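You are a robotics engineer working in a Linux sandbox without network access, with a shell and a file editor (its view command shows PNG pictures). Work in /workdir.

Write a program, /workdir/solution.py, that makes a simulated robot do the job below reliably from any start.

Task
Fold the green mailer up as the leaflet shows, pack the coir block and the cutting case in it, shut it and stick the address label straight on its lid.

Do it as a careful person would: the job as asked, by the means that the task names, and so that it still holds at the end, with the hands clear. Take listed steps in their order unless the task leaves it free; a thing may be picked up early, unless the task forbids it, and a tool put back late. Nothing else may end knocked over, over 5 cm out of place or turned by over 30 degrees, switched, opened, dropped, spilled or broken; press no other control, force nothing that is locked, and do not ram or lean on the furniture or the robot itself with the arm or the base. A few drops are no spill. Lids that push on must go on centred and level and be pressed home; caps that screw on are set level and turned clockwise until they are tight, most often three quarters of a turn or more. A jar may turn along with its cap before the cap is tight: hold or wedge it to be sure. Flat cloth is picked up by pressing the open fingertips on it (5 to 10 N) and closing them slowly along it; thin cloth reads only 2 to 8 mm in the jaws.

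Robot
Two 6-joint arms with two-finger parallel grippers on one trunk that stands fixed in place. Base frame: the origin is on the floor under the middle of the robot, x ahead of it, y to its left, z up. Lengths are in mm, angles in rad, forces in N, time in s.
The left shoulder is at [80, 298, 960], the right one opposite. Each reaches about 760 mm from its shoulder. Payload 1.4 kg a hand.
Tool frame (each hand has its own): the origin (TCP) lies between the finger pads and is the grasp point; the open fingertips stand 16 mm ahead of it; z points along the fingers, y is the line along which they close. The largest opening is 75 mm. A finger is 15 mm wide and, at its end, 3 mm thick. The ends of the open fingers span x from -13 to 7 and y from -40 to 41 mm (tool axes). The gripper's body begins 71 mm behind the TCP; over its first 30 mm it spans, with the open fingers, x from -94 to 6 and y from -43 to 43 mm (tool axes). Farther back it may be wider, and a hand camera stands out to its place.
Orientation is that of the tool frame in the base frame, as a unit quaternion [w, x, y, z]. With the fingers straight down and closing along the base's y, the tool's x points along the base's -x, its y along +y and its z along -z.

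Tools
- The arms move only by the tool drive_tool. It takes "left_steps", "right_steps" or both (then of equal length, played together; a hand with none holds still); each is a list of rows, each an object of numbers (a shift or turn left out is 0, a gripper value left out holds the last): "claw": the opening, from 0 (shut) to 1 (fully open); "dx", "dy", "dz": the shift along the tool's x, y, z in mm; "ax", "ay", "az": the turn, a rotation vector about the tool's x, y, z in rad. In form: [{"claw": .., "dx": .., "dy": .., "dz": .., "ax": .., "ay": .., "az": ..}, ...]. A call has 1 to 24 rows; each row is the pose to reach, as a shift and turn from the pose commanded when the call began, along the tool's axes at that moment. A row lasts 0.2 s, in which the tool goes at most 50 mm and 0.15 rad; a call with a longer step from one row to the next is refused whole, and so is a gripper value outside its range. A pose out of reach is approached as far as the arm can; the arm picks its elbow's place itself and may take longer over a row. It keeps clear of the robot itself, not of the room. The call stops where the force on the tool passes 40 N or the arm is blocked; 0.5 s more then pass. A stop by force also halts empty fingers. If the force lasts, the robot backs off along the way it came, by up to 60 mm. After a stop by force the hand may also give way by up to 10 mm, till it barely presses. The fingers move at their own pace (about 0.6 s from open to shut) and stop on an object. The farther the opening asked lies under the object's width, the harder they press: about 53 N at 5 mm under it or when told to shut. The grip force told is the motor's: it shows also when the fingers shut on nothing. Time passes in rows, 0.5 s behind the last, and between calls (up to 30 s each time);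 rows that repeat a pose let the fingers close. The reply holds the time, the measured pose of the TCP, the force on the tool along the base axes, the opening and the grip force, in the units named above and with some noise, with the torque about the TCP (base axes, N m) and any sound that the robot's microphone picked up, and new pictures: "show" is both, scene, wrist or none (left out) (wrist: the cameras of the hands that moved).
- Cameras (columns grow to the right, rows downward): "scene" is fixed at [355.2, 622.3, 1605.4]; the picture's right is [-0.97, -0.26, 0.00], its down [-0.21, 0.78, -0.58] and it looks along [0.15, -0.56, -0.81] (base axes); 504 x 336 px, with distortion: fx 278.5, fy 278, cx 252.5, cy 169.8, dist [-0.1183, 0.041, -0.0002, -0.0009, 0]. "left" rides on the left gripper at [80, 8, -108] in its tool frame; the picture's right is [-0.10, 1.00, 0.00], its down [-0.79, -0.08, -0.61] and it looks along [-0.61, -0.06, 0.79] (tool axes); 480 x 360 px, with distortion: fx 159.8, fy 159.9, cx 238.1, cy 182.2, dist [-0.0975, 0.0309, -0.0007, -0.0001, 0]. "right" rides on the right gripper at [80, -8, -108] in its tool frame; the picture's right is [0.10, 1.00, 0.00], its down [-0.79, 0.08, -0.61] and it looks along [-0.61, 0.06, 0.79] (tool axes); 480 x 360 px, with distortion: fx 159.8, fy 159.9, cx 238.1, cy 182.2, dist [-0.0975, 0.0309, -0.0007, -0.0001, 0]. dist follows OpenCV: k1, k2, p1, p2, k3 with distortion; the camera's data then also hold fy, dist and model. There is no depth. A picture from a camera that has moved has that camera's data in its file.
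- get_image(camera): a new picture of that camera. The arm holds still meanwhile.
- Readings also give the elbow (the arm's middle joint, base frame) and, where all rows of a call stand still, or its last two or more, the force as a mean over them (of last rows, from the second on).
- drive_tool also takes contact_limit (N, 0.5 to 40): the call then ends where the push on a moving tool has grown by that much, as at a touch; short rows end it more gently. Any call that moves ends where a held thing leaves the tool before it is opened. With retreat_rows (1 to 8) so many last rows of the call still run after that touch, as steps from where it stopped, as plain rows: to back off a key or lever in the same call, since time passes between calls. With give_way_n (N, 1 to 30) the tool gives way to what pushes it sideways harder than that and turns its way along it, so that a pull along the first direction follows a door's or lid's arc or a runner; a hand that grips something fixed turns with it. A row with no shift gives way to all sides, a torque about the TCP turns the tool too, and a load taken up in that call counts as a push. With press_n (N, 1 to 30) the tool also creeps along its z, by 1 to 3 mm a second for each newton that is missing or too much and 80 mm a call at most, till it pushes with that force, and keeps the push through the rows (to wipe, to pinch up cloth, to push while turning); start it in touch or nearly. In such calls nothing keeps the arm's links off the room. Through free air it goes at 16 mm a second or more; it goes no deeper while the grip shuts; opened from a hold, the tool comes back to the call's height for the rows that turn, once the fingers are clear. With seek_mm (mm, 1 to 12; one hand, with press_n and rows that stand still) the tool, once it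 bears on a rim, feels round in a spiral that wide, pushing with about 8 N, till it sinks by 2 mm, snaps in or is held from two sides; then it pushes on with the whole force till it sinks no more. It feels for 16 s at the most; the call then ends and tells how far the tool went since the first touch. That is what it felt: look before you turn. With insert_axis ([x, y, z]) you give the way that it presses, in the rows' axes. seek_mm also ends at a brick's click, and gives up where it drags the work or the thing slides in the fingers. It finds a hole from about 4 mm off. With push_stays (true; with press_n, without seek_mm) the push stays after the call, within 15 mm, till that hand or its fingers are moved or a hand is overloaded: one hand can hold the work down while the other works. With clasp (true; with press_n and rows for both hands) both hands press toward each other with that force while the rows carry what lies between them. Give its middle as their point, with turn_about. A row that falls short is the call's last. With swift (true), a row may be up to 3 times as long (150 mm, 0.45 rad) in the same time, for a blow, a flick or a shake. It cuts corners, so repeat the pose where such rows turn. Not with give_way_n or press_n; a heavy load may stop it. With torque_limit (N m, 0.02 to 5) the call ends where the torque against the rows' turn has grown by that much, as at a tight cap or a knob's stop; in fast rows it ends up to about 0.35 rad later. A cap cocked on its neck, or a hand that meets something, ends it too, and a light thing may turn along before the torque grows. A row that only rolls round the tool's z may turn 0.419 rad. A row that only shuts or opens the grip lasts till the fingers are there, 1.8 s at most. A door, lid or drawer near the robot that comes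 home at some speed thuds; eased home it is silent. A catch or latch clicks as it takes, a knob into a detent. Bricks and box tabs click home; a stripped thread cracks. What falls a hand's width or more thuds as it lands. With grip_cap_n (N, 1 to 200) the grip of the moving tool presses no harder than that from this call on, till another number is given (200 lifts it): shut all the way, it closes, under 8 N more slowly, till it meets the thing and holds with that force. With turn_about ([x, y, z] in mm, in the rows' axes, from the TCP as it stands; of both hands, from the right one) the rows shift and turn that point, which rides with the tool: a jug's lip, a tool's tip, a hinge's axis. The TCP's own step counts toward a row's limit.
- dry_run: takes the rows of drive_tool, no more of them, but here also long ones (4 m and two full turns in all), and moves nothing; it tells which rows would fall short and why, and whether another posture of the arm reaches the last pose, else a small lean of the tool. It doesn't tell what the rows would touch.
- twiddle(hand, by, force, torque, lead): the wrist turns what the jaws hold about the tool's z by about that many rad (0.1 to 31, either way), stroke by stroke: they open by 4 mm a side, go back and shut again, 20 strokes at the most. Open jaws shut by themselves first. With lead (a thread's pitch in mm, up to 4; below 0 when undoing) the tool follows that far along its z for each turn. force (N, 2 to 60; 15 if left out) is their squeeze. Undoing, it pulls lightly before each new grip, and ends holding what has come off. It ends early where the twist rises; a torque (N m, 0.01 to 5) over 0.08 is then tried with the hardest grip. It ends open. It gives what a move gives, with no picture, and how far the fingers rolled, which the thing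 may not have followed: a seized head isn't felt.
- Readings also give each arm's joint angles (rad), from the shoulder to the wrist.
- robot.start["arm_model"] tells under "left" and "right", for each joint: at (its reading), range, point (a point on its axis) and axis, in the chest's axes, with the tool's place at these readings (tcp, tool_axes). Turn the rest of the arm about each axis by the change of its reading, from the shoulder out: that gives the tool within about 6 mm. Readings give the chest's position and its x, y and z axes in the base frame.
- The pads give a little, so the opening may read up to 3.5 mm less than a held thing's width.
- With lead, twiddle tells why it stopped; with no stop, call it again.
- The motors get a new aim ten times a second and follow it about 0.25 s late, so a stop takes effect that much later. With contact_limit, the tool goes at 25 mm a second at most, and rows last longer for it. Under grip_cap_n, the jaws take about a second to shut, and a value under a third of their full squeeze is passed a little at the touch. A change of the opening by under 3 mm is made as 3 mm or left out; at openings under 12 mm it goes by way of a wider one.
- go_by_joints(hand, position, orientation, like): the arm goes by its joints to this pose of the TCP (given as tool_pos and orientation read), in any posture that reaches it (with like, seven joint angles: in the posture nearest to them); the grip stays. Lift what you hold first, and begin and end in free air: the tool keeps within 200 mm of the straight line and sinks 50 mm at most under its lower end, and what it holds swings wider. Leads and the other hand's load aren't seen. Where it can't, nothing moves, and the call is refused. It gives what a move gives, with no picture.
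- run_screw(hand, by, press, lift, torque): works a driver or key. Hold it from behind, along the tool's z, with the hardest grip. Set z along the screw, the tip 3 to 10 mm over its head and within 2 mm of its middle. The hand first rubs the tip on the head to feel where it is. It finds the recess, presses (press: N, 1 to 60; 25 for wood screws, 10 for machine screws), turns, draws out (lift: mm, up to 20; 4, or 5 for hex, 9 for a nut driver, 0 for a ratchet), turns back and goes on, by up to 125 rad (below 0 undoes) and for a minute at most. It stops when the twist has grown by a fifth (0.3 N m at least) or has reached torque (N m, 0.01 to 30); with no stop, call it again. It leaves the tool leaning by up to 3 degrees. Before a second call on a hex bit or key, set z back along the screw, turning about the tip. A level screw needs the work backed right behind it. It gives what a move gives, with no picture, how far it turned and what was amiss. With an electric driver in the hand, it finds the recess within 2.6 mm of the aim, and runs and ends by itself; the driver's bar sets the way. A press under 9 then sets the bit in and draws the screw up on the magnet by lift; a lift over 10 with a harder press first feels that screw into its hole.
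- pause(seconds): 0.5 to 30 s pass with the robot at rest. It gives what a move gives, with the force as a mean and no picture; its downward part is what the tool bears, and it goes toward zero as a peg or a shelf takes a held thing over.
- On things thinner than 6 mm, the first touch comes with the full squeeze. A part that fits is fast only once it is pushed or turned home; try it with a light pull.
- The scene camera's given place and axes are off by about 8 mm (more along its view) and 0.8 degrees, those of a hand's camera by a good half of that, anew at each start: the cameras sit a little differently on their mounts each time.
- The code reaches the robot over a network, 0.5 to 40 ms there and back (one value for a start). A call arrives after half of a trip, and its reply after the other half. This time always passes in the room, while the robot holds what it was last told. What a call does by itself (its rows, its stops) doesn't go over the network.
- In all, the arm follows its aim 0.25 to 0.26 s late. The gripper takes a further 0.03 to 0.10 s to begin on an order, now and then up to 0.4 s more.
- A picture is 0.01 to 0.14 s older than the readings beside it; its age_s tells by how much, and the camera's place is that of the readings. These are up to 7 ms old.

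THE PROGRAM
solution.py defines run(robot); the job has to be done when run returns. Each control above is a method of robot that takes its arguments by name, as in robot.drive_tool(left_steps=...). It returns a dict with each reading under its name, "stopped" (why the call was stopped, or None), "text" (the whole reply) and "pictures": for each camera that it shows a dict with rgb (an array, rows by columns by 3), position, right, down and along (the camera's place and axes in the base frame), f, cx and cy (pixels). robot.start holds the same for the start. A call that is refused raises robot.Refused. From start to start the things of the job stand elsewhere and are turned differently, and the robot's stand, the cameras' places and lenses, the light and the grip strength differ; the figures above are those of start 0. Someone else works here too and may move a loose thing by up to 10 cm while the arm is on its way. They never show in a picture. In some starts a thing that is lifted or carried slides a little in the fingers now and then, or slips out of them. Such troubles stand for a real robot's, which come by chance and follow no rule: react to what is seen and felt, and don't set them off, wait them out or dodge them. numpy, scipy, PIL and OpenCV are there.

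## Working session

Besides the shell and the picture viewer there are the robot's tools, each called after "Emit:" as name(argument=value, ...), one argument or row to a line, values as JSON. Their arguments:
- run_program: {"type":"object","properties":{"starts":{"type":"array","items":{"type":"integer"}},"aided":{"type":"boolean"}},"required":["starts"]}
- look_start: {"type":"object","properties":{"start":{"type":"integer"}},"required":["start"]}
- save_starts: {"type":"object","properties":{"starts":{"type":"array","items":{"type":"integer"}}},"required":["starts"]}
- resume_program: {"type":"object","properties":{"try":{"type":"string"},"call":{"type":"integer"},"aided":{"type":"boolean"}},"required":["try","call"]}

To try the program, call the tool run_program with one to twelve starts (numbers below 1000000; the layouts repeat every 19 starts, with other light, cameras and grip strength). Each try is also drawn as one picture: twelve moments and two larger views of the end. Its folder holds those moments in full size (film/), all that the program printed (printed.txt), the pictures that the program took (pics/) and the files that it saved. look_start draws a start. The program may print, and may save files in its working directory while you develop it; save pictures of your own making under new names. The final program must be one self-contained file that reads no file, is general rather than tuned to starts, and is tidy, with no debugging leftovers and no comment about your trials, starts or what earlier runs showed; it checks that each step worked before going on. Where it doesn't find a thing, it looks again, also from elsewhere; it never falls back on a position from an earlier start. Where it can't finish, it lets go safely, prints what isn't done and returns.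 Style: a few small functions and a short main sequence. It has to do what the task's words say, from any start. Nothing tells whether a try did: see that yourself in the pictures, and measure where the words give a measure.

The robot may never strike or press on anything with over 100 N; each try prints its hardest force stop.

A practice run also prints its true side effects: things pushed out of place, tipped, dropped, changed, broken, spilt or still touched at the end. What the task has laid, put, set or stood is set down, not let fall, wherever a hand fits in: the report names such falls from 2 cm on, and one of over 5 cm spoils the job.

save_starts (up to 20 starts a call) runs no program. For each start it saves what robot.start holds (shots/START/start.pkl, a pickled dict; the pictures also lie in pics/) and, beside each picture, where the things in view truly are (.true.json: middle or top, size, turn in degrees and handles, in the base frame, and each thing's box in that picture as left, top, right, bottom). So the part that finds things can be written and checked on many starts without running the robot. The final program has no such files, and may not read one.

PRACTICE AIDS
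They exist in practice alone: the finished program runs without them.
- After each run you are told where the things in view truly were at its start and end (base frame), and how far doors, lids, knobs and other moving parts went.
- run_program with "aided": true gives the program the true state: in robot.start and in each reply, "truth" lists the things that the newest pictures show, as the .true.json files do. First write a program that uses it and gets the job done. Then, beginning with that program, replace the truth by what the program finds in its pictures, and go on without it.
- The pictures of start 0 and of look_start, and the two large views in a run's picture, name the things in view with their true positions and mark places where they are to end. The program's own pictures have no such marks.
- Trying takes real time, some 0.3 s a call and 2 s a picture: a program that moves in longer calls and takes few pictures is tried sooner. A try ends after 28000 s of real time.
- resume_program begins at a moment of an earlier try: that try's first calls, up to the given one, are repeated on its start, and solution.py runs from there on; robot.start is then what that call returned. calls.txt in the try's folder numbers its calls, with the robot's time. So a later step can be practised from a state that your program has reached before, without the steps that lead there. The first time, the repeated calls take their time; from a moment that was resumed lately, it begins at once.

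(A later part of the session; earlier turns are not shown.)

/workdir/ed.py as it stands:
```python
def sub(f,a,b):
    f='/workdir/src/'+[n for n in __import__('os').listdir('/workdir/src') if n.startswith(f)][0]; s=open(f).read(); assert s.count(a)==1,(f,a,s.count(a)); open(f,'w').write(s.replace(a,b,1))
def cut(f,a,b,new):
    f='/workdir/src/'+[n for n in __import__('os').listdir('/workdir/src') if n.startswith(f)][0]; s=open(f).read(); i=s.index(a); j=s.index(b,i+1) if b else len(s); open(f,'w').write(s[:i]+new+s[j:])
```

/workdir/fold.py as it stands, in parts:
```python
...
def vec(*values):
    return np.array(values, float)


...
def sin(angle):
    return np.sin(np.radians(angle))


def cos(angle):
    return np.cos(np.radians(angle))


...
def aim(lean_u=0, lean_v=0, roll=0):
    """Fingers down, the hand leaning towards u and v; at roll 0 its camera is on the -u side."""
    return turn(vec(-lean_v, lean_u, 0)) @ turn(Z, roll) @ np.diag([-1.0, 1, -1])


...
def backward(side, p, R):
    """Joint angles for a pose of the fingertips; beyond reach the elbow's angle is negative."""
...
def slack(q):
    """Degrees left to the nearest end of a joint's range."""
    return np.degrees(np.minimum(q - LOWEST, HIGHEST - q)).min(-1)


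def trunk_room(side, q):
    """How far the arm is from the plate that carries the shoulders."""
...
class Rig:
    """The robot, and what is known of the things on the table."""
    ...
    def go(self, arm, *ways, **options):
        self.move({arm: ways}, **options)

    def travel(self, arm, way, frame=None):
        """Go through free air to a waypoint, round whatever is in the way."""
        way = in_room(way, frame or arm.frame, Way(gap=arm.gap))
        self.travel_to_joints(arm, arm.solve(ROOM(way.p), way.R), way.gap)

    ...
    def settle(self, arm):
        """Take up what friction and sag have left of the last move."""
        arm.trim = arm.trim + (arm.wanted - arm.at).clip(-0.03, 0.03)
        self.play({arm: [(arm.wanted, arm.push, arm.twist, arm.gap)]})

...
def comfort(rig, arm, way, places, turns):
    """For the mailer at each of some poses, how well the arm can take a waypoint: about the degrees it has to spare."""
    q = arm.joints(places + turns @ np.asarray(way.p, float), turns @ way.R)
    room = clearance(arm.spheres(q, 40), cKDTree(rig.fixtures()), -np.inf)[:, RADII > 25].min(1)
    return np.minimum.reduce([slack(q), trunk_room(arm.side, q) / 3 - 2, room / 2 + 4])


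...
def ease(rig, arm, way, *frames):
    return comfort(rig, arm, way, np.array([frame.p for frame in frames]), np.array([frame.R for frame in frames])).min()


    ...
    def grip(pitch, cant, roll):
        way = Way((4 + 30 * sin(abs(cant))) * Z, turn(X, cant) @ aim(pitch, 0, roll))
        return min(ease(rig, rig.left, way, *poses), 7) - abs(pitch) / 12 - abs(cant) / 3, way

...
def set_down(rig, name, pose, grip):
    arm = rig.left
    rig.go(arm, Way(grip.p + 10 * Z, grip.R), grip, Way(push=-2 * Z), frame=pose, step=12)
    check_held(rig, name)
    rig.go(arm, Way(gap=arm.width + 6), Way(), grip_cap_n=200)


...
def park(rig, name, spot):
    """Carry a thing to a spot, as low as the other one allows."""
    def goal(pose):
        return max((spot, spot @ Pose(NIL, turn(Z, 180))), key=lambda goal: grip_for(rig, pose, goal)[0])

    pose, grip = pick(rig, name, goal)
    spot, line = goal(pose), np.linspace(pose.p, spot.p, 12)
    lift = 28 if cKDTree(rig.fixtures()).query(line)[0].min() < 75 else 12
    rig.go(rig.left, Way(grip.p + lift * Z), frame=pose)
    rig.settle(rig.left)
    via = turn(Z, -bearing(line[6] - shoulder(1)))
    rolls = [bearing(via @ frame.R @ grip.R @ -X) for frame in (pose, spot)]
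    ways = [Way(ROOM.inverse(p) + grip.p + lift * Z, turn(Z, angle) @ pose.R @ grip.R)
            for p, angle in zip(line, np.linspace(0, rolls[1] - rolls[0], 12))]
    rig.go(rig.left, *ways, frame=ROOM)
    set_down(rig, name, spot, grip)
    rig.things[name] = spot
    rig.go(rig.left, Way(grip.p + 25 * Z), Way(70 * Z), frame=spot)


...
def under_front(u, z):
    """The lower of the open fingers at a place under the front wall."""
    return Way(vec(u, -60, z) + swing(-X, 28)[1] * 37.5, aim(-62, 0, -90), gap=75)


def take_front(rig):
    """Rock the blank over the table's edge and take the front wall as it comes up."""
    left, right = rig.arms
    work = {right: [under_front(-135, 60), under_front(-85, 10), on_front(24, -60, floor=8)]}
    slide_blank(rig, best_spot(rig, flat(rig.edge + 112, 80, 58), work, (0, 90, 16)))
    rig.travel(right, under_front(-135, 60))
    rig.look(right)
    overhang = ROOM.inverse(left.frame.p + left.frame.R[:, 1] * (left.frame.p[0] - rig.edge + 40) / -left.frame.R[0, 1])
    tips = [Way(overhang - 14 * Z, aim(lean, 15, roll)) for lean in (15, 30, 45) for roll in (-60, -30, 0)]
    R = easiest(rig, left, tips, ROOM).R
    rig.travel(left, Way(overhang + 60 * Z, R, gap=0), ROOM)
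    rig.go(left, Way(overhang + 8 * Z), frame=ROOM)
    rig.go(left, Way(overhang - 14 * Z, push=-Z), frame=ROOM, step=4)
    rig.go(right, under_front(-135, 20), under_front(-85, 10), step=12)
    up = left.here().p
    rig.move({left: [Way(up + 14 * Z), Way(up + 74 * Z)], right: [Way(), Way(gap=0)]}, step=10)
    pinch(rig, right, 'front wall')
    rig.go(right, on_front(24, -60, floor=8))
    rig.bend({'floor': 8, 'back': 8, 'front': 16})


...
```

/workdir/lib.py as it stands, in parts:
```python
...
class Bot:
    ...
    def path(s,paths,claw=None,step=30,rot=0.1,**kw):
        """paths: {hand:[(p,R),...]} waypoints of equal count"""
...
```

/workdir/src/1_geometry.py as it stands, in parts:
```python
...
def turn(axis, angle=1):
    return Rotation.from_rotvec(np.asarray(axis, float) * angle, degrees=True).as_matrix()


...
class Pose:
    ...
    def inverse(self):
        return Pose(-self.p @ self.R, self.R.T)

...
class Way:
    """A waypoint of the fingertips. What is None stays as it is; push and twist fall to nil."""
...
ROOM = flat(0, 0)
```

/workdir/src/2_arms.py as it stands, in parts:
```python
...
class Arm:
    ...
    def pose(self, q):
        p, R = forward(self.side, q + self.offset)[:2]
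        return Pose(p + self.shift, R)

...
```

```bash
cd /workdir; cat > tmp/h2.py <<'E'
import sys; sys.path.insert(0,'/workdir')
from fold import *
pts=np.array([(x,y,-77) for x in(-98,6) for y in(-43,43)]+[(x,y,-h) for x,h,t in((-24,22,5.5),(-48,45,15),(-85,65,23),(5,45,15)) for y in(-t,t)]+[(x,y,-112) for x in(65,100) for y in(-18,18)],float)
for E in (225,240,260,280,300,340,384):
  for d in (30,40):
    tip=vec(E-d,180,735+3-d*np.tan(np.radians(22))); res=[]
    for lu,lv,ro in product(range(-20,50,5),range(-40,61,10),range(-140,101,10)):
        R=aim(lu,lv,ro); q=backward(1,np.array([tip,tip+40*Z]),np.array([R,R])); P=tip+pts@R.T
        card=((P-tip)@vec(-sin(25),0,cos(25))/norm(pts,axis=1)).min()*100
        res.append((round(min(slack(q).min(),trunk_room(1,q).min()/2,card/1.2),1),lu,lv,ro,round(slack(q).min()),round(trunk_room(1,q).min()),round(card)))
    res.sort(reverse=True); print(E,d,*res[:3])
E
python3 tmp/h2.py | sed 's/np.float64//g'
```

```text
225 30 ((1.7), 20, 40, -60, 32, 3, 2) ((1.7), 20, -40, 60, 9, 3, 2) ((1.6), 20, 30, -60, 32, 3, 9)
225 40 ((-1.5), 25, 30, -60, 35, -3, 1) ((-1.5), 25, -30, 60, 17, -3, 1) ((-1.7), 25, 20, -60, 37, -3, -2)
240 30 ((7.4), 20, 30, -60, 36, 18, 9) ((7.4), 20, -30, 60, 18, 18, 9) ((6.7), 20, 30, -70, 35, 13, 12)
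240 40 ((4.3), 20, 30, -60, 34, 9, 9) ((4.3), 20, -30, 60, 17, 9, 9) ((4.1), 20, 20, -60, 36, 8, 6)
260 30 ((14.0), 15, 30, -60, 36, 33, 17) ((14.0), 15, -30, 60, 18, 33, 17) ((13.7), 20, 20, -80, 40, 27, 20)
260 40 ((11.5), 20, 20, -70, 39, 23, 15) ((11.5), 20, -20, 70, 16, 23, 15) ((11.3), 15, 30, -60, 33, 23, 17)
280 30 ((20.6), 15, 20, -80, 40, 41, 28) ((20.6), 10, 30, -60, 35, 44, 25) ((20.5), 20, 10, -90, 46, 41, 25)
280 40 ((18.5), 15, 20, -70, 39, 37, 23) ((18.0), 10, 20, -60, 35, 36, 22) ((18.0), 10, -20, 60, 24, 36, 22)
300 30 ((27.3), 15, 10, -90, 47, 55, 33) ((27.3), 10, 20, -80, 39, 55, 36) ((27.0), 5, 30, -60, 34, 55, 32)
300 40 ((25.1), 10, 20, -70, 39, 51, 30) ((23.4), 15, 20, -80, 42, 51, 28) ((22.7), 5, 20, -60, 35, 45, 29)
340 30 ((37.5), 0, 10, -90, 41, 75, 50) ((37.4), 5, 10, -90, 46, 82, 45) ((37.3), -5, 10, -80, 37, 75, 49)
340 40 ((36.9), 0, 20, -70, 37, 77, 44) ((35.8), 5, 10, -90, 44, 72, 45) ((35.6), 0, 10, -80, 40, 71, 44)
384 30 ((44.9), -5, 10, -90, 46, 112, 54) ((42.9), -10, 0, -100, 45, 100, 51) ((42.3), -10, 10, -80, 42, 112, 55)
384 40 ((43.4), -5, 10, -90, 43, 102, 54) ((42.4), -10, 0, -100, 42, 90, 51) ((41.7), 0, 10, -90, 49, 109, 50)
```

```bash
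cd /workdir; python3 - <<'E'
import sys; sys.path.insert(0,'/workdir')
from ed import *
cut('7',"    overhang = ROOM.inverse","    rig.go(right, under_front(-135, 20)",'''    overhang = np.clip(rig.edge - 207, 22, 40)
    point = ROOM.inverse(left.frame.p + left.frame.R[:, 1] * (left.frame.p[0] - rig.edge + overhang) / -left.frame.R[0, 1])
    nearness = np.clip((340 - rig.edge) / 100, 0, 1)
    rig.travel(left, Way(point + 60 * Z, aim(5 + 15 * nearness, 15 + 15 * nearness, -62), gap=0), ROOM)
    rig.go(left, Way(point + 8 * Z), frame=ROOM)
    rig.settle(left)
    rig.go(left, Way(point + (3 - 0.42 * overhang - 3 * rig.tries) * Z, push=-1.5 * Z), frame=ROOM, step=4)
''')
sub('7',"    nearness = np.clip((340","    cramp = np.clip((340")
sub('7',"aim(5 + 15 * nearness, 15 + 15 * nearness, -62)","aim(5 + 15 * cramp, 15 + 15 * cramp, -62)")
cut('6',"    ways = [Way(ROOM.inverse(p) + grip.p","    set_down(rig, name, spot, grip)",'''    routes = [[Way(ROOM.inverse(p) + grip.p + lift * Z, turn(Z, (rolls[1] - rolls[0]) * t ** power) @ pose.R @ grip.R)
               for p, t in zip(line, np.linspace(0, 1, 12))] for power in (1, 3, 0.4)]
    rig.go(rig.left, *max(routes, key=lambda ways: min(ease(rig, rig.left, way, ROOM) for way in ways)), frame=ROOM)
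''')
sub('4',"    return np.minimum.reduce([slack(q), trunk_room(arm.side, q) / 3 - 2, room / 2 + 4])","    return np.minimum.reduce([slack(q), trunk_room(arm.side, q) / 3 - 2, room / 2 + 4])")
E
cat > simhooks.py <<'E'
Rig.heard=property(lambda s:'click',lambda s,v:None)
E
./build "dict(show=('take_front','crease_walls','fold_front','fold_back','fold_ear','seat_front','roll_side','lock_side'), quiet=('travel','survey','rest','stroke'))"; time SP=1 ./sim.py 0,1,4,8,13,15,18 2>&1 | cut -c1-190
```

```text
0 338 450,80,58 450,80,58 466,50,65 413,215,20 430,95,-6
1 285 397,80,58 426,80,54 454,50,65 365,200,40 430,80,-6
4 325 437,125,58 450,125,46 466,35,69 437,185,24 430,80,-6
8 290 402,80,62 438,95,58 442,35,69 389,200,40 430,80,-6
13 345 457,110,50 426,95,54 466,50,65 425,200,20 430,95,-2
15 225 337,80,70 462,80,58 454,50,65 425,140,24 430,80,-6
18 245 357,140,74 450,140,58 454,50,65 425,200,24 430,95,-6
travel:665<find_thing:892 rslack 0:2j3 1:2j3 4:2j3 13:2j3
park:970<clear_table:986 lfix 0:11tip+ 1:12tip+ 4:11tip+ 15:12tip+ 15:12tip+ 18:11tip+
fold_front:1159<<module>:77 llow 0:12 1:12 4:12 8:12 13:12 15:12 18:12
travel:665<fold_back:1177 rslack 0:2j2
travel:665<press:998 rslack 0:2j2
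roll_side:1279<fold_right:1323 rslack 0:2j2
roll_side:1279<fold_left:1339 gap 0:22 1:22 4:23 8:22 13:25 15:22 18:19
travel:665<hover:914 lslack 4:2j2 13:2j2
pick:932<park:958 lslack 4:2j2
settle:681<pick:933 lslack 4:2j2
park:961<clear_table:986 lslack 4:2j2 13:2j2
settle:681<park:962 lslack 4:2j2 13:2j2
park:967<clear_table:986 lslack 4:2j2 13:2j2
take_front:1110<<module>:77 rfix 4:11motor
travel:665<take_front:1097 rfix 13:10fin-
take_front:1106<<module>:77 rfix 13:10plate
travel:665<take_front:1102 ltrunk 15:11 18:14
take_front:1103<<module>:77 ltrunk 15:11 18:14
settle:681<take_front:1104 ltrunk 15:14
take_front:1105<<module>:77 ltrunk 15:14
take_front:1108<<module>:77 ltrunk 15:11 18:14
real	0m39.059s
user	0m38.652s
sys	0m0.544s
```

Emit:
run_program(
  starts=[0,1],
  aided=true,
)

```text
start 0: the program ran to its end; ended at 203 s after 93 calls; force stops 1, the hardest at 40 N; side effects: swap box right front ear is still touched; picture: runs/073_start0/film.png
truly, at the start (base frame, mm): green mailer middle [463.0, 121.0, 736.0], turned -82.0 degrees; coir block middle [461.0, 426.0, 743.0], turned -86.0 degrees; green mailer inside top [467.0, 121.0, 738.0], turned -82.0 degrees; cutting case middle [566.0, 416.0, 743.0], turned 76.0 degrees; address label middle [530.0, -239.0, 810.0], turned -115.0 degrees; green mailer right front ear middle [399.0, -3.0, 736.0], turned to -0.0 degrees (shut 90.0, open 0.0); green mailer front wall middle [383.0, 110.0, 736.0], turned to 0.0 degrees (shut 90.0, open 0.0); green mailer right outer wall middle [480.0, -3.0, 736.0], turned to -0.0 degrees (shut 90.0, open 0.0); green mailer left front ear middle [369.0, 224.0, 736.0], turned to -0.0 degrees (shut 90.0, open 0.0); green mailer right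 wall top middle [484.0, -36.0, 736.0], turned to -0.0 degrees (shut 90.0, open 0.0); green mailer right inner wall middle [488.0, -68.0, 736.0], turned to -0.0 degrees (shut 90.0, open 0.0); green mailer left wall top middle [442.0, 278.0, 736.0], turned to -0.0 degrees (shut 90.0, open 0.0); green mailer left inner wall middle [438.0, 310.0, 736.0], turned to -0.0 degrees (shut 90.0, open 0.0); green mailer left outer wall middle [446.0, 245.0, 736.0], turned to -0.0 degrees (shut 90.0, open 0.0); green mailer right back ear middle [557.0, 18.0, 736.0], turned to 0.0 degrees (shut 90.0, open 0.0); green mailer left back ear middle [527.0, 245.0, 736.0], turned to 0.0 degrees (shut 90.0, open 0.0)
truly, at the end (base frame, mm): green mailer middle [456.0, 86.0, 737.0], turned -30.0 degrees; coir block middle [478.0, 500.0, 743.0], turned -91.0 degrees; green mailer inside top [458.0, 89.0, 738.0], turned -30.0 degrees; cutting case middle [373.0, 498.0, 743.0], turned -91.0 degrees; address label middle [530.0, -239.0, 810.0], turned -115.0 degrees; green mailer left lid wing middle [446.0, 278.0, 736.0], turned to -0.0 degrees (shut 90.0, open 0.0); green mailer right front ear middle [515.0, -41.0, 736.0], turned to -0.0 degrees (shut 90.0, open 0.0); green mailer left back ear middle [397.0, 213.0, 737.0], turned to 0.0 degrees (shut 90.0, open 0.0); green mailer right outer wall middle [564.0, 22.0, 737.0], turned to 0.0 degrees (shut 90.0, open 0.0); green mailer right wall top middle [593.0, 5.0, 737.0], turned to -0.0 degrees (shut 90.0, open 0.0); green mailer lid middle [537.0, 224.0, 737.0], turned to 0.0 degrees (shut 90.0, open 0.0); green mailer front wall middle [415.0, 16.0, 737.0], turned to 0.0 degrees (shut 90.0, open 0.0); green mailer right inner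 wall middle [620.0, -11.0, 737.0], turned to -0.0 degrees (shut 90.0, open 0.0); green mailer tuck flap middle [576.0, 289.0, 737.0], turned to 0.0 degrees (shut 90.0, open 0.0); green mailer back wall middle [497.0, 156.0, 737.0], turned to -0.0 degrees (shut 90.0, open 0.0); green mailer left outer wall middle [348.0, 149.0, 737.0], turned to -0.0 degrees (shut 90.0, open 0.0)
truly, parts that move: green mailer right front ear turns from 90 (shut) to 0 (open) degrees: -0 at the start, -0 to -0 on the way, -0 at the end; green mailer front wall turns from 90 (shut) to 0 (open) degrees: 0 at the start, 0 to 0 on the way, 0 at the end; green mailer right outer wall turns from 90 (shut) to 0 (open) degrees: -0 at the start, -0 to -0 on the way, 0 at the end; green mailer left front ear turns from 90 (shut) to 0 (open) degrees: -0 at the start, -0 to -0 on the way, 0 at the end; green mailer right wall top turns from 90 (shut) to 0 (open) degrees: -0 at the start, -0 to -0 on the way, -0 at the end; green mailer right inner wall turns from 90 (shut) to 0 (open) degrees: -0 at the start, -0 to -0 on the way, -0 at the end; green mailer left wall top turns from 90 (shut) to 0 (open) degrees: -0 at the start, -0 to -0 on the way, 0 at the end; green mailer left inner wall turns from 90 (shut) to 0 (open) degrees: -0 at the start, -0 to -0 on the way, 0 at the end
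FAILED take_front Trouble('stopped in row 5 (left hand): the force on the tool passed its limit at 40 N (the readings are from after the stop); the commanded pose is now the measured one')

start 1: the program ran to its end; ended at 441 s after 197 calls; force stops 0; side effects: swap box right front ear is still touched; swap box flap is still touched; swap box right side is still touched; swap box right roll is still touched; swap box right inner is still touched; picture: runs/073_start1/film.png
truly, at the start (base frame, mm): green mailer middle [459.0, 185.0, 736.0], turned -107.0 degrees; coir block middle [328.0, 377.0, 743.0], turned 101.0 degrees; green mailer inside top [463.0, 184.0, 738.0], turned -107.0 degrees; cutting case middle [597.0, 492.0, 743.0], turned -92.0 degrees; address label middle [519.0, -181.0, 810.0], turned -115.0 degrees; green mailer right front ear middle [350.0, 98.0, 736.0], turned to -0.0 degrees (shut 90.0, open 0.0); green mailer right inner wall middle [404.0, 3.0, 736.0], turned to -0.0 degrees (shut 90.0, open 0.0); green mailer right wall top middle [413.0, 33.0, 736.0], turned to -0.0 degrees (shut 90.0, open 0.0); green mailer right outer wall middle [423.0, 65.0, 736.0], turned to -0.0 degrees (shut 90.0, open 0.0); green mailer front wall middle [382.0, 208.0, 736.0], turned to 0.0 degrees (shut 90.0, open 0.0); green mailer left front ear middle [417.0, 318.0, 736.0], turned to -0.0 degrees (shut 90.0, open 0.0); green mailer right back ear middle [502.0, 52.0, 736.0], turned to 0.0 degrees (shut 90.0, open 0.0); green mailer left outer wall middle [496.0, 305.0, 736.0], turned to -0.0 degrees (shut 90.0, open 0.0); green mailer left wall top middle [505.0, 336.0, 736.0], turned to -0.0 degrees (shut 90.0, open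 0.0); green mailer left inner wall middle [515.0, 367.0, 736.0], turned to -0.0 degrees (shut 90.0, open 0.0); green mailer back wall middle [537.0, 161.0, 736.0], turned to -0.0 degrees (shut 90.0, open 0.0)
truly, at the end (base frame, mm): green mailer middle [395.0, 238.0, 736.0], turned -53.0 degrees; coir block middle [374.0, 500.0, 743.0], turned 89.0 degrees; green mailer inside top [399.0, 241.0, 738.0], turned -53.0 degrees; address label middle [519.0, -181.0, 810.0], turned -115.0 degrees; green mailer right front ear middle [420.0, 135.0, 771.0], turned to 77.5 degrees (shut 90.0, open 0.0); green mailer right wall top middle [468.0, 142.0, 793.0], turned to 30.1 degrees (shut 90.0, open 0.0); green mailer right outer wall middle [460.0, 151.0, 763.0], turned to 64.5 degrees (shut 90.0, open 0.0); green mailer right inner wall middle [462.0, 150.0, 823.0], turned to 16.0 degrees (shut 90.0, open 0.0); green mailer right back ear middle [474.0, 182.0, 765.0], turned to 91.2 degrees (shut 90.0, open 0.0); green mailer tuck flap middle [424.0, 260.0, 920.0], turned to -3.9 degrees (shut 90.0, open 0.0); green mailer left lid wing middle [368.0, 350.0, 845.0], turned to 1.2 degrees (shut 90.0, open 0.0); green mailer right lid wing middle [498.0, 183.0, 846.0], turned to -9.2 degrees (shut 90.0, open 0.0); green mailer lid middle [432.0, 266.0, 845.0], turned to 9.9 degrees (shut 90.0, open 0.0); green mailer front wall middle [345.0, 201.0, 764.0], turned to 68.0 degrees (shut 90.0, open 0.0); green mailer back wall middle [437.0, 270.0, 766.0], turned to 88.7 degrees (shut 90.0, open 0.0); green mailer left back ear middle [369.0, 362.0, 765.0], turned to -1.1 degrees (shut 90.0, open 0.0)
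truly, parts that move: green mailer right front ear turns from 90 (shut) to 0 (open) degrees: -0 at the start, -32.8 to 154.2 on the way, 77.5 at the end; green mailer right inner wall turns from 90 (shut) to 0 (open) degrees: -0 at the start, -0 to 27.2 on the way, 16 at the end; green mailer right wall top turns from 90 (shut) to 0 (open) degrees: -0 at the start, -0.1 to 59.5 on the way, 30.1 at the end; green mailer right outer wall turns from 90 (shut) to 0 (open) degrees: -0 at the start, -0 to 90.4 on the way, 64.5 at the end; green mailer front wall turns from 90 (shut) to 0 (open) degrees: 0 at the start, 0 to 149.8 on the way, 68 at the end; green mailer left front ear turns from 90 (shut) to 0 (open) degrees: -0 at the start, -32.8 to -0 on the way, -14.1 at the end; green mailer right back ear turns from 90 (shut) to 0 (open) degrees: 0 at the start, -1.3 to 157.4 on the way, 91.2 at the end; green mailer left outer wall turns from 90 (shut) to 0 (open) degrees: -0 at the start, -5 to 2.6 on the way, 0.8 at the end
FAILED fold_right Trouble('the right side wall did not click')
```

```bash
cd /workdir; ./ll 073_start0 | grep -v " T @\|settle<\|park<\|set_down<" | tail -n +2 | cut -c1-170
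```

```text
===== calibrate call 0 0s
cal [9, 9] 0.91 [462.7 121.4 735. ] 8.1 @[463 121] 7.5 [-4 -8 12 24 -44 79] [7 6 0 37 22 39] [6.8 -7.6 -1.1] [9. -2. -0.5]
===== clear_table call 43 65s
45 THING label [527. -243.] -26 0.7 err [-3.4 -4. ] -1.2
48 THING coir block [457. 428.] 95 0.72 err [-4. 2.] 0.8
50 THING cutting case [563. 417.] 81 0.74 err [-2.6 1. ] 5.3
52 THING coir block [458. 429.] 95 0.8 err [-3.4 2.6] 0.8
53 pick<park l [38 305 32] d [-2 3 -1]
55 pick<park l [38 305 4] d [1 2 0]
56 pick<park l [38 305 4] d [-1 2 -3] w 49.8
64 THING cutting case [571. 420.] 78 0.77 err [4.8 4. ] 1.8
65 pick<park l [149 280 32] d [4 0 3]
67 pick<park l [149 280 4] d [2 -1 3]
68 pick<park l [149 280 4] d [-1 -1 -2] w 48.2
===== take_front call 75 116s
 spot take_front<run [447. 80.] 58 edge 335
78 LOOK stroke<slide_blank l 0.96/124 [466 123 -1] 8.2 tilt [-0.1 -0. ] err [3.3 1.8] 0.7
82 LOOK stroke<slide_blank l 0.92/227 [463 83 -2] 38.8 tilt [-0.1 0.3] err [0.5 1. ] 0.3
85 LOOK stroke<slide_blank l 0.99/167 [464 84 -2] 38.7 tilt [-0.2 -0.1] err [1.6 2.1] 0.2
89 LOOK stroke<slide_blank l 0.95/211 [456 88 -2] 59.9 tilt [0. 0.1] err [0.7 2.8] 0.6
92 LOOK stroke<slide_blank l 0.98/190 [457 88 -2] 59.9 tilt [-0.2 -0.2] err [0.9 2.5] 0.6
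93 !! stops so far: 1, the hardest at 40 N stopped in row 5 (left hand): the force on the tool passed its limit at 40 N (the readings are from after the stop); the comman
^^^^^^^^^^^^^^^^^^^^^^^^^^^^^^^^^^^^^^^^^^^^^^^^^^^^^
 File "solution.py", line 1074, in slide_blank
 stroke(rig, goal @ Pose(NIL, turn(Z, np.clip(angle, -5, 5))))
 ~~~~~~^^^^^^^^^^^^^^^^^^^^^^^^^^^^^^^^^^^^^^^^^^^^^^^^^^^^^^^
 File "solution.py", line 1058, in stroke
 rig.move({arm: path[:2] for arm, path in paths.items()}, ROOM)
 ~~~~~~~~^^^^^^^^^^^^^^^^^^^^^^^^^^^^^^^^^^^^^^^^^^^^^^^^^^^^^^
 File "solution.py", line 657, in move
 self.play(plans, **options)
 ~~~~~~~~~^^^^^^^^^^^^^^^^^^
 File "solution.py", line 1393, in _play
 _play0(rig, plans, **kw)
 ~~~~~~^^^^^^^^^^^^^^^^^^
 File "solution.py", line 639, in play
 raise Trouble(reply['stopped'] or 'a pose was out of reach')
<run_path>.Trouble: stopped in row 5 (left hand): the force on the tool passed its limit at 40 N (the readings are from after the stop); the commanded pose is now the mea

end 93 150s
```

View /workdir/runs/073_start0/film.png

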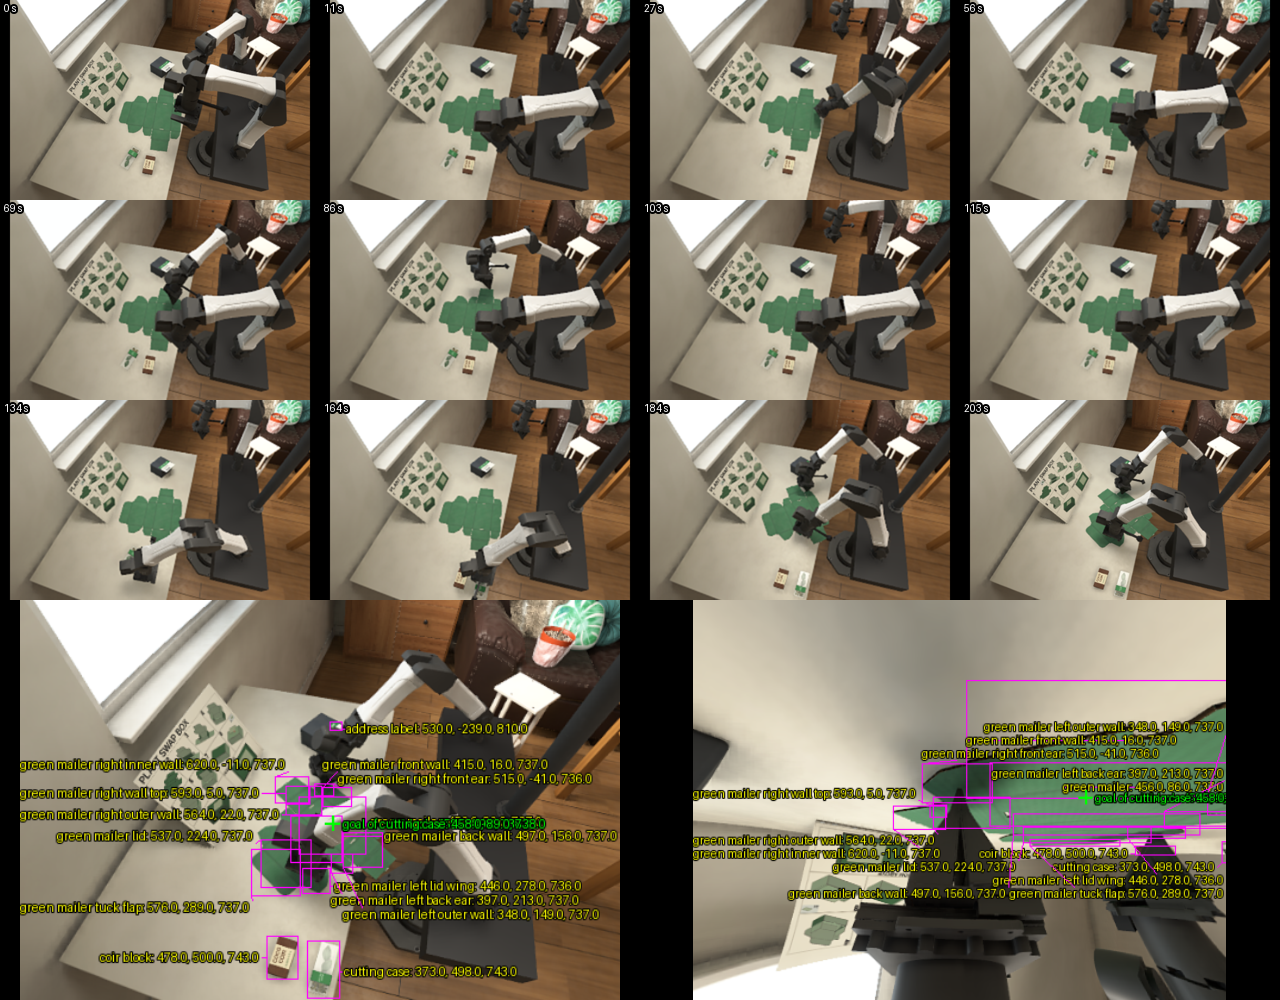

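```bash
cd /workdir; ./ll 073_start1 | sed -n '/===== take_front/,$p' | cut -c1-190 | head -175
```

```text
===== take_front call 77 116s
 spot take_front<run [397. 80.] 58 edge 285
80 LOOK stroke<slide_blank l 0.96/176 [460 187 -1] -16.4 tilt [0.2 -0. ] err [0.7 2.3] 0.4
84 LOOK stroke<slide_blank l 0.96/192 [395 159 -1] -15.4 tilt [-0. 0.1] err [-0.5 0.9] 0.3
87 LOOK stroke<slide_blank l 0.96/165 [395 160 -1] -15.3 tilt [0.1 0.5] err [-0.6 1.8] 0.4
91 LOOK stroke<slide_blank l 0.80/181 [390 144 -2] 14.5 tilt [0.2 0.2] err [-2. 1.3] 0.6
94 LOOK stroke<slide_blank l 0.97/113 [394 144 0] 14.8 tilt [0. -0.1] err [2.1 1.3] 0.9
98 LOOK stroke<slide_blank l 0.98/191 [399 132 -2] 47.3 tilt [0.2 -0.1] err [-1. 1.7] 0.3
101 LOOK stroke<slide_blank l 0.99/159 [399 133 -1] 47.3 tilt [0.2 -0.2] err [-0.6 2.2] 0.3
105 LOOK stroke<slide_blank l 0.95/191 [396 90 -1] 60.5 tilt [0.3 0. ] err [-0.9 1.6] 0.4
107 LOOK take_front<run r 0.96/187 [395 87 -1] 60.7 tilt [-0. -0.2] err [-2. -1.4] 0.6
109 T @[397 89] 60.1
109 take_front<run l [0 173 8] d [-2 2 -1]
110 T @[397 89] 60.1
110 settle<take_front l [0 173 8] d [-2 3 -1]
111 T Ltop:-4 Linner:-3 Louter:-5 @[389 91] 61.8 tilt 19
111 take_front<run l [0 173 -14] d [-2 4 -1]
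112 T Ltop:-4 Linner:-3 Louter:-5 @[389 91] 61.8 tilt 19
112 take_front<run r [-67 -60 43] d [0 2 -1]
113 T front:18 @[407 105] 63.3 tilt 9
113 take_front<run l [0 173 60] d [-1 -2 2]
113 take_front<run r [-67 -60 43] d [2 1 -1] w 2.5
114 T front:18 @[407 105] 63.3 tilt 9
114 pinch<take_front r [-67 -60 43] d [3 1 -1] w 2.5
115 T front:14 @[404 98] 63.8 tilt 7
115 take_front<run r [-78 -60 28] d [2 -2 6] w 2.5
===== crease_walls call 115 188s
117 LOOK crease_walls<run l 0.94/149 [404 96 3] 64.6 tilt [0.1 -0.2] err [0.4 -0.7] 0.8 floor:7/? front:17/14 back:6/5
 spot crease_walls<run [426. 80.] 54 edge 285
118 T front:14 back:5 @[429 91] 58.1 tilt 7
118 carry<crease_walls r [-76 -81 28] d [1 1 5] w 2.5
120 LOOK crease_walls<run l 0.91/143 [430 89 4] 58.9 tilt [0.9 -0.2] err [0.3 -1.4] 0.8 floor:7/? front:18/14 back:6/5
122 T back:8 front:13 @[429 90] 58.4 tilt 8
122 press<crease_walls l [72 -20 3] d [0 7 -3]
123 T back:35 front:20 @[434 97] 58.5 tilt 35
123 crease_walls<run r [-39 -60 99] d [-4 3 -2] w 2.5
125 T back:21 front:12 Router:3 Louter:3 @[431 92] 58.4 tilt 21
125 crease_walls<run r [-66 -60 62] d [0 2 2] w 2.5
126 T back:20 front:12 @[433 94] 57.7 tilt 21
126 lift_off<crease_walls l [72 -20 33] d [2 3 -3]
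127 T front:12 back:20 @[433 94] 57.7 tilt 21
127 crease_walls<run l [50 140 150] d [1 0 0]
128 T front:76 back:15 @[439 96] 56.0 tilt 2
128 crease_walls<run r [-56 -60 31] d [14 1 13] w 2.5
129 T front:41 back:14 @[439 93] 56.5 tilt 1
129 crease_walls<run r [-73 -60 23] d [7 -2 9] w 2.5
130 T front:35 @[440 94] 56.4 tilt 14
130 let_go<crease_walls r [-122 -60 72] d [0 -2 0]
===== fold_front call 132 239s
134 LOOK fold_front<run l 0.89/198 [440 92 1] 56.9 tilt [-0.2 -0.1] err [-0.2 -2.5] 0.5 floor:15/? front:33/35 back:15/14
135 T front:35 back:14 @[440 94] 56.4 tilt 14
135 fold_front<run l [-69 30 52] d [-2 1 -1]
136 T front:35 back:14 @[440 93] 56.4 tilt 13
136 pinch<fold_front l [-69 30 52] d [-2 -1 -1] w 2.5
137 T front:136 back:14 @[441 93] 56.5
138 T front:144 Lfear:-12 back:14 Rfear:-12 @[442 94] 56.5 tilt 5
138 fold_front<run l [-23 30 17] d [3 -1 10] w 2.8
140 T Lfear:-14 back:14 Rfear:-14 @[441 92] 56.5
140 fold_front<run l [-51 30 33] d [1 -3 3] w 2.5
 spot fold_front<run [454. 50.] 69 edge 285
141 T Lfear:-14 back:12 Rfear:-14 @[455 57] 68.8
141 carry<fold_front l [-83 -16 33] d [4 1 3] w 2.5
142 T Lfear:-14 back:12 Rfear:-14 @[455 58] 68.6 tilt 12
142 fold_front<run l [-29 58 137] d [0 2 -2]
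143 LOOK fold_front<run l 0.90/137 [457 56 0] 69.3 tilt [-0. -0.] err [1.3 -1.7] 0.6 floor:13/?/86 back:12/12 Lfear:0/-14 Rfear:-0/-14
===== fold_back call 143 285s
147 LOOK fold_back<run r 0.84/125 [455 63 -3] 69.0 tilt [0.1 0.3] err [-0.3 5.1] 0.4 floor:17/?/86 back:17/12 Lfear:0/-14 Rfear:-1/-14
149 T back:12 Rfear:-14 Lfear:-14 @[455 57] 68.8
149 press<fold_back r [8 -50 3] d [-2 5 0]
150 LOOK fold_back<run l 0.93/129 [456 60 -1] 69.0 tilt [-0.1 0.3] err [1.3 2.9] 0.2/86 back:13/12 Lfear:0/-14 Rfear:-1/-14
152 T back:12 Rfear:-14 @[455 57] 68.8
152 fold_back<run l [227 50 41] d [-1 1 -1]
153 T back:12 Rfear:-14 @[455 57] 68.8
153 pinch<fold_back l [227 50 41] d [-1 1 -1] w 2.0
154 T Rfear:-14 lid:10 @[455 56] 69.4
154 fold_back<run l [33 50 181] d [6 -1 3] w 2.0
155 T Rfear:-14 lid:10 @[455 56] 69.6
155 lift_off<fold_back r [8 -50 23] d [-7 4 -11]
156 T Rfear:-14 lid:9 @[454 53] 68.8
156 fold_back<run r [-90 -110 110] d [-3 -1 -3]
158 T flap:-8 Lfear:-14 lid:17 Lbear:-3 back:138 @[456 59] 68.3
158 fold_back<run l [-98 50 102] d [-3 0 -2] w 2.0
160 T lid:5 Lfear:-14 @[458 61] 68.3
160 fold_back<run l [55 50 181] d [2 -2 4] w 2.0
===== fold_right call 160 346s
 spot fold_right<run [365. 215.] 36 edge 285
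161 carry<fold_right l [186 152 182] d [-3 -2 2] w 2.0
162 fold_right<run l [73 50 180] d [0 1 -2] w 2.0
 searched 0.69 59 -> 0.65 56
165 LOOK fold_ear<fold_right r 0.65/56 [354 206 2] 34.8 tilt [0.2 0.2] err [4. 2.5] -0.5/? back:78/73 lid:1/5 flap:-0/5 Rfear:-1/-14
166 T flap:5 lid:5 Rfear:-14 back:72 @[349 203] 35.3
166 fold_ear<fold_right r [71 -129 12] d [2 -1 3]
167 T Rbear:157 flap:5 back:72 lid:5 Rfear:-14 @[349 203] 34.8
167 fold_ear<fold_right r [34 -60 20] d [2 2 4]
169 T flap:5 lid:5 Rfear:-14 back:72 @[349 203] 35.3
169 fold_ear<fold_right r [25 -138 91] d [-2 -2 -4]
171 LOOK fold_ear<fold_right r 0.93/154 [347 205 1] 35.3 tilt [0.1 -0.1] err [-1.8 1.5] 0.1/? back:75/72 lid:1/5 flap:0/5 Rfear:-1/-14 Rbear:88/91
172 T Rfear:-13 flap:5 lid:5 back:72 @[349 203] 35.3
172 fold_ear<fold_right r [-70 -129 14] d [0 2 -1]
173 T Rfear:154 flap:5 lid:5 back:72 @[348 203] 35.3
173 fold_ear<fold_right r [-30 -62 18] d [-5 2 -1]
175 T flap:5 lid:5 @[348 203] 35.3
175 fold_ear<fold_right r [-22 -138 88] d [-2 -1 -3]
178 T flap:5 lid:5 back:72 @[348 203] 35.3 tilt 1
178 seat_front<fold_right r [-56 -55 42] d [3 -2 2]
179 T flap:5 lid:5 back:72 @[348 203] 35.3
179 seat_front<fold_right r [-76 -55 104] d [-2 1 -1]
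180 fold_right<run l [52 50 182] d [1 1 0] w 2.0
182 LOOK roll_side<fold_right r 0.94/237 [349 203 -1] 35.4 tilt [0.2 -0.3] err [0.4 -0.3] -0.2/?/78 lid:2/6 flap:1/5 Rfear:88/89 Rbear:89/91
183 T lid:3 back:72 @[361 218] 36.1 tilt 16
183 roll_side<fold_right l [51 76 213] d [0 2 -2] w 2.0
184 T lid:3 back:72 @[360 218] 36.1 tilt 16
184 roll_side<fold_right r [-5 -200 10] d [-3 4 -3]
185 T Rinner:4 Rtop:5 Router:8 lid:5 @[364 216] 36.1
185 roll_side<fold_right l [51 50 182] d [4 3 1] w 2.0
186 T Rinner:6 Rtop:7 lid:7 @[364 216] 36.1
186 roll_side<fold_right r [-5 -103 107] d [-3 7 0]
187 T Rinner:13 Rtop:60 lid:7 @[364 216] 36.1
187 roll_side<fold_right r [-5 -58 86] d [-4 9 -4]
188 T Router:60 Rtop:43 Rinner:23 lid:6 @[364 216] 36.1
188 roll_side<fold_right r [26 -85 54] d [-22 -4 -24]
189 LOOK roll_side<fold_right r 0.79/120 [363 217 3] 36.1 tilt [-0. -0.4] err [-1.2 0.8] 0.0/87/83 lid:2/6 Rfear:87/89 Rbear:89/91/60 Rtop:60/43 Rinner:47/23
190 T Rfear:76 Router:54 Rtop:49 Rinner:27 flap:-5 lid:7 front:75 @[383 229] 36.1
190 roll_side<fold_right r [26 -87 26] d [-18 -26 -5]
191 T Rfear:81 Rtop:22 Router:73 Rinner:17 flap:-3 Rwing:-4 lid:9 front:64 @[390 234] 36.1
191 lock_side<fold_right r [26 -92 22] d [-7 -14 15] w 18.0
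192 T Rfear:82 Rtop:20 Router:76 Rinner:15 flap:-3 Rwing:-4 lid:9 front:64 @[390 235] 36.4
192 lock_side<fold_right r [26 -92 22] d [-6 -12 16] w 16.0
193 T Rfear:83 Rtop:20 Router:75 Rinner:15 flap:-3 Rwing:-4 lid:10 front:67 @[391 235] 36.9
193 lock_side<fold_right r [26 -92 11] d [-4 -12 26] w 16.8
194 T Rfear:82 Rtop:21 Router:74 Rinner:16 flap:-3 Rwing:-4 lid:10 front:67 @[392 236] 36.9
194 lock_side<fold_right r [26 -92 11] d [-4 -12 25] w 17.0
195 T Rfear:82 Rtop:21 Router:74 Rinner:16 flap:-3 Rwing:-4 lid:10 front:67 @[392 236] 36.9
195 lock_side<fold_right r [26 -92 11] d [-4 -14 23] w 17.2
196 T Rfear:81 Rtop:23 Router:72 Rinner:18 flap:-3 Rwing:-4 lid:10 front:68 @[392 236] 36.9
196 lock_side<fold_right r [26 -92 11] d [-5 -15 20] w 18.5
197 T Rfear:78 Rtop:30 Router:64 Rinner:16 flap:-4 Rwing:-9 lid:10 front:68 @[395 238] 36.9
197 lock_side<fold_right r [20 -92 25] d [8 -17 10]
Traceback (most recent call last):
 File "solution.py", line 1412, in run
 globals().get('attempt', lambda rig, step: step(rig))(rig, step)
 ~~~~~~~~~~~~~~~~~~~~~~~~~~~~~~~~~~~~~~~~~~~~~~~~~~~~~^^^^^^^^^^^
 File "solution.py", line 1412, in <lambda>
 globals().get('attempt', lambda rig, step: step(rig))(rig, step)
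 ~~~~^^^^^
 File "solution.py", line 1324, in fold_right
 lock_side(rig, right)
 ~~~~~~~~~^^^^^^^^^^^^
 File "solution.py", line 1299, in lock_side
 raise Trouble(f'the {arm.name} side wall did not click')
<run_path>.Trouble: the right side wall did not click

end 197 487s
```

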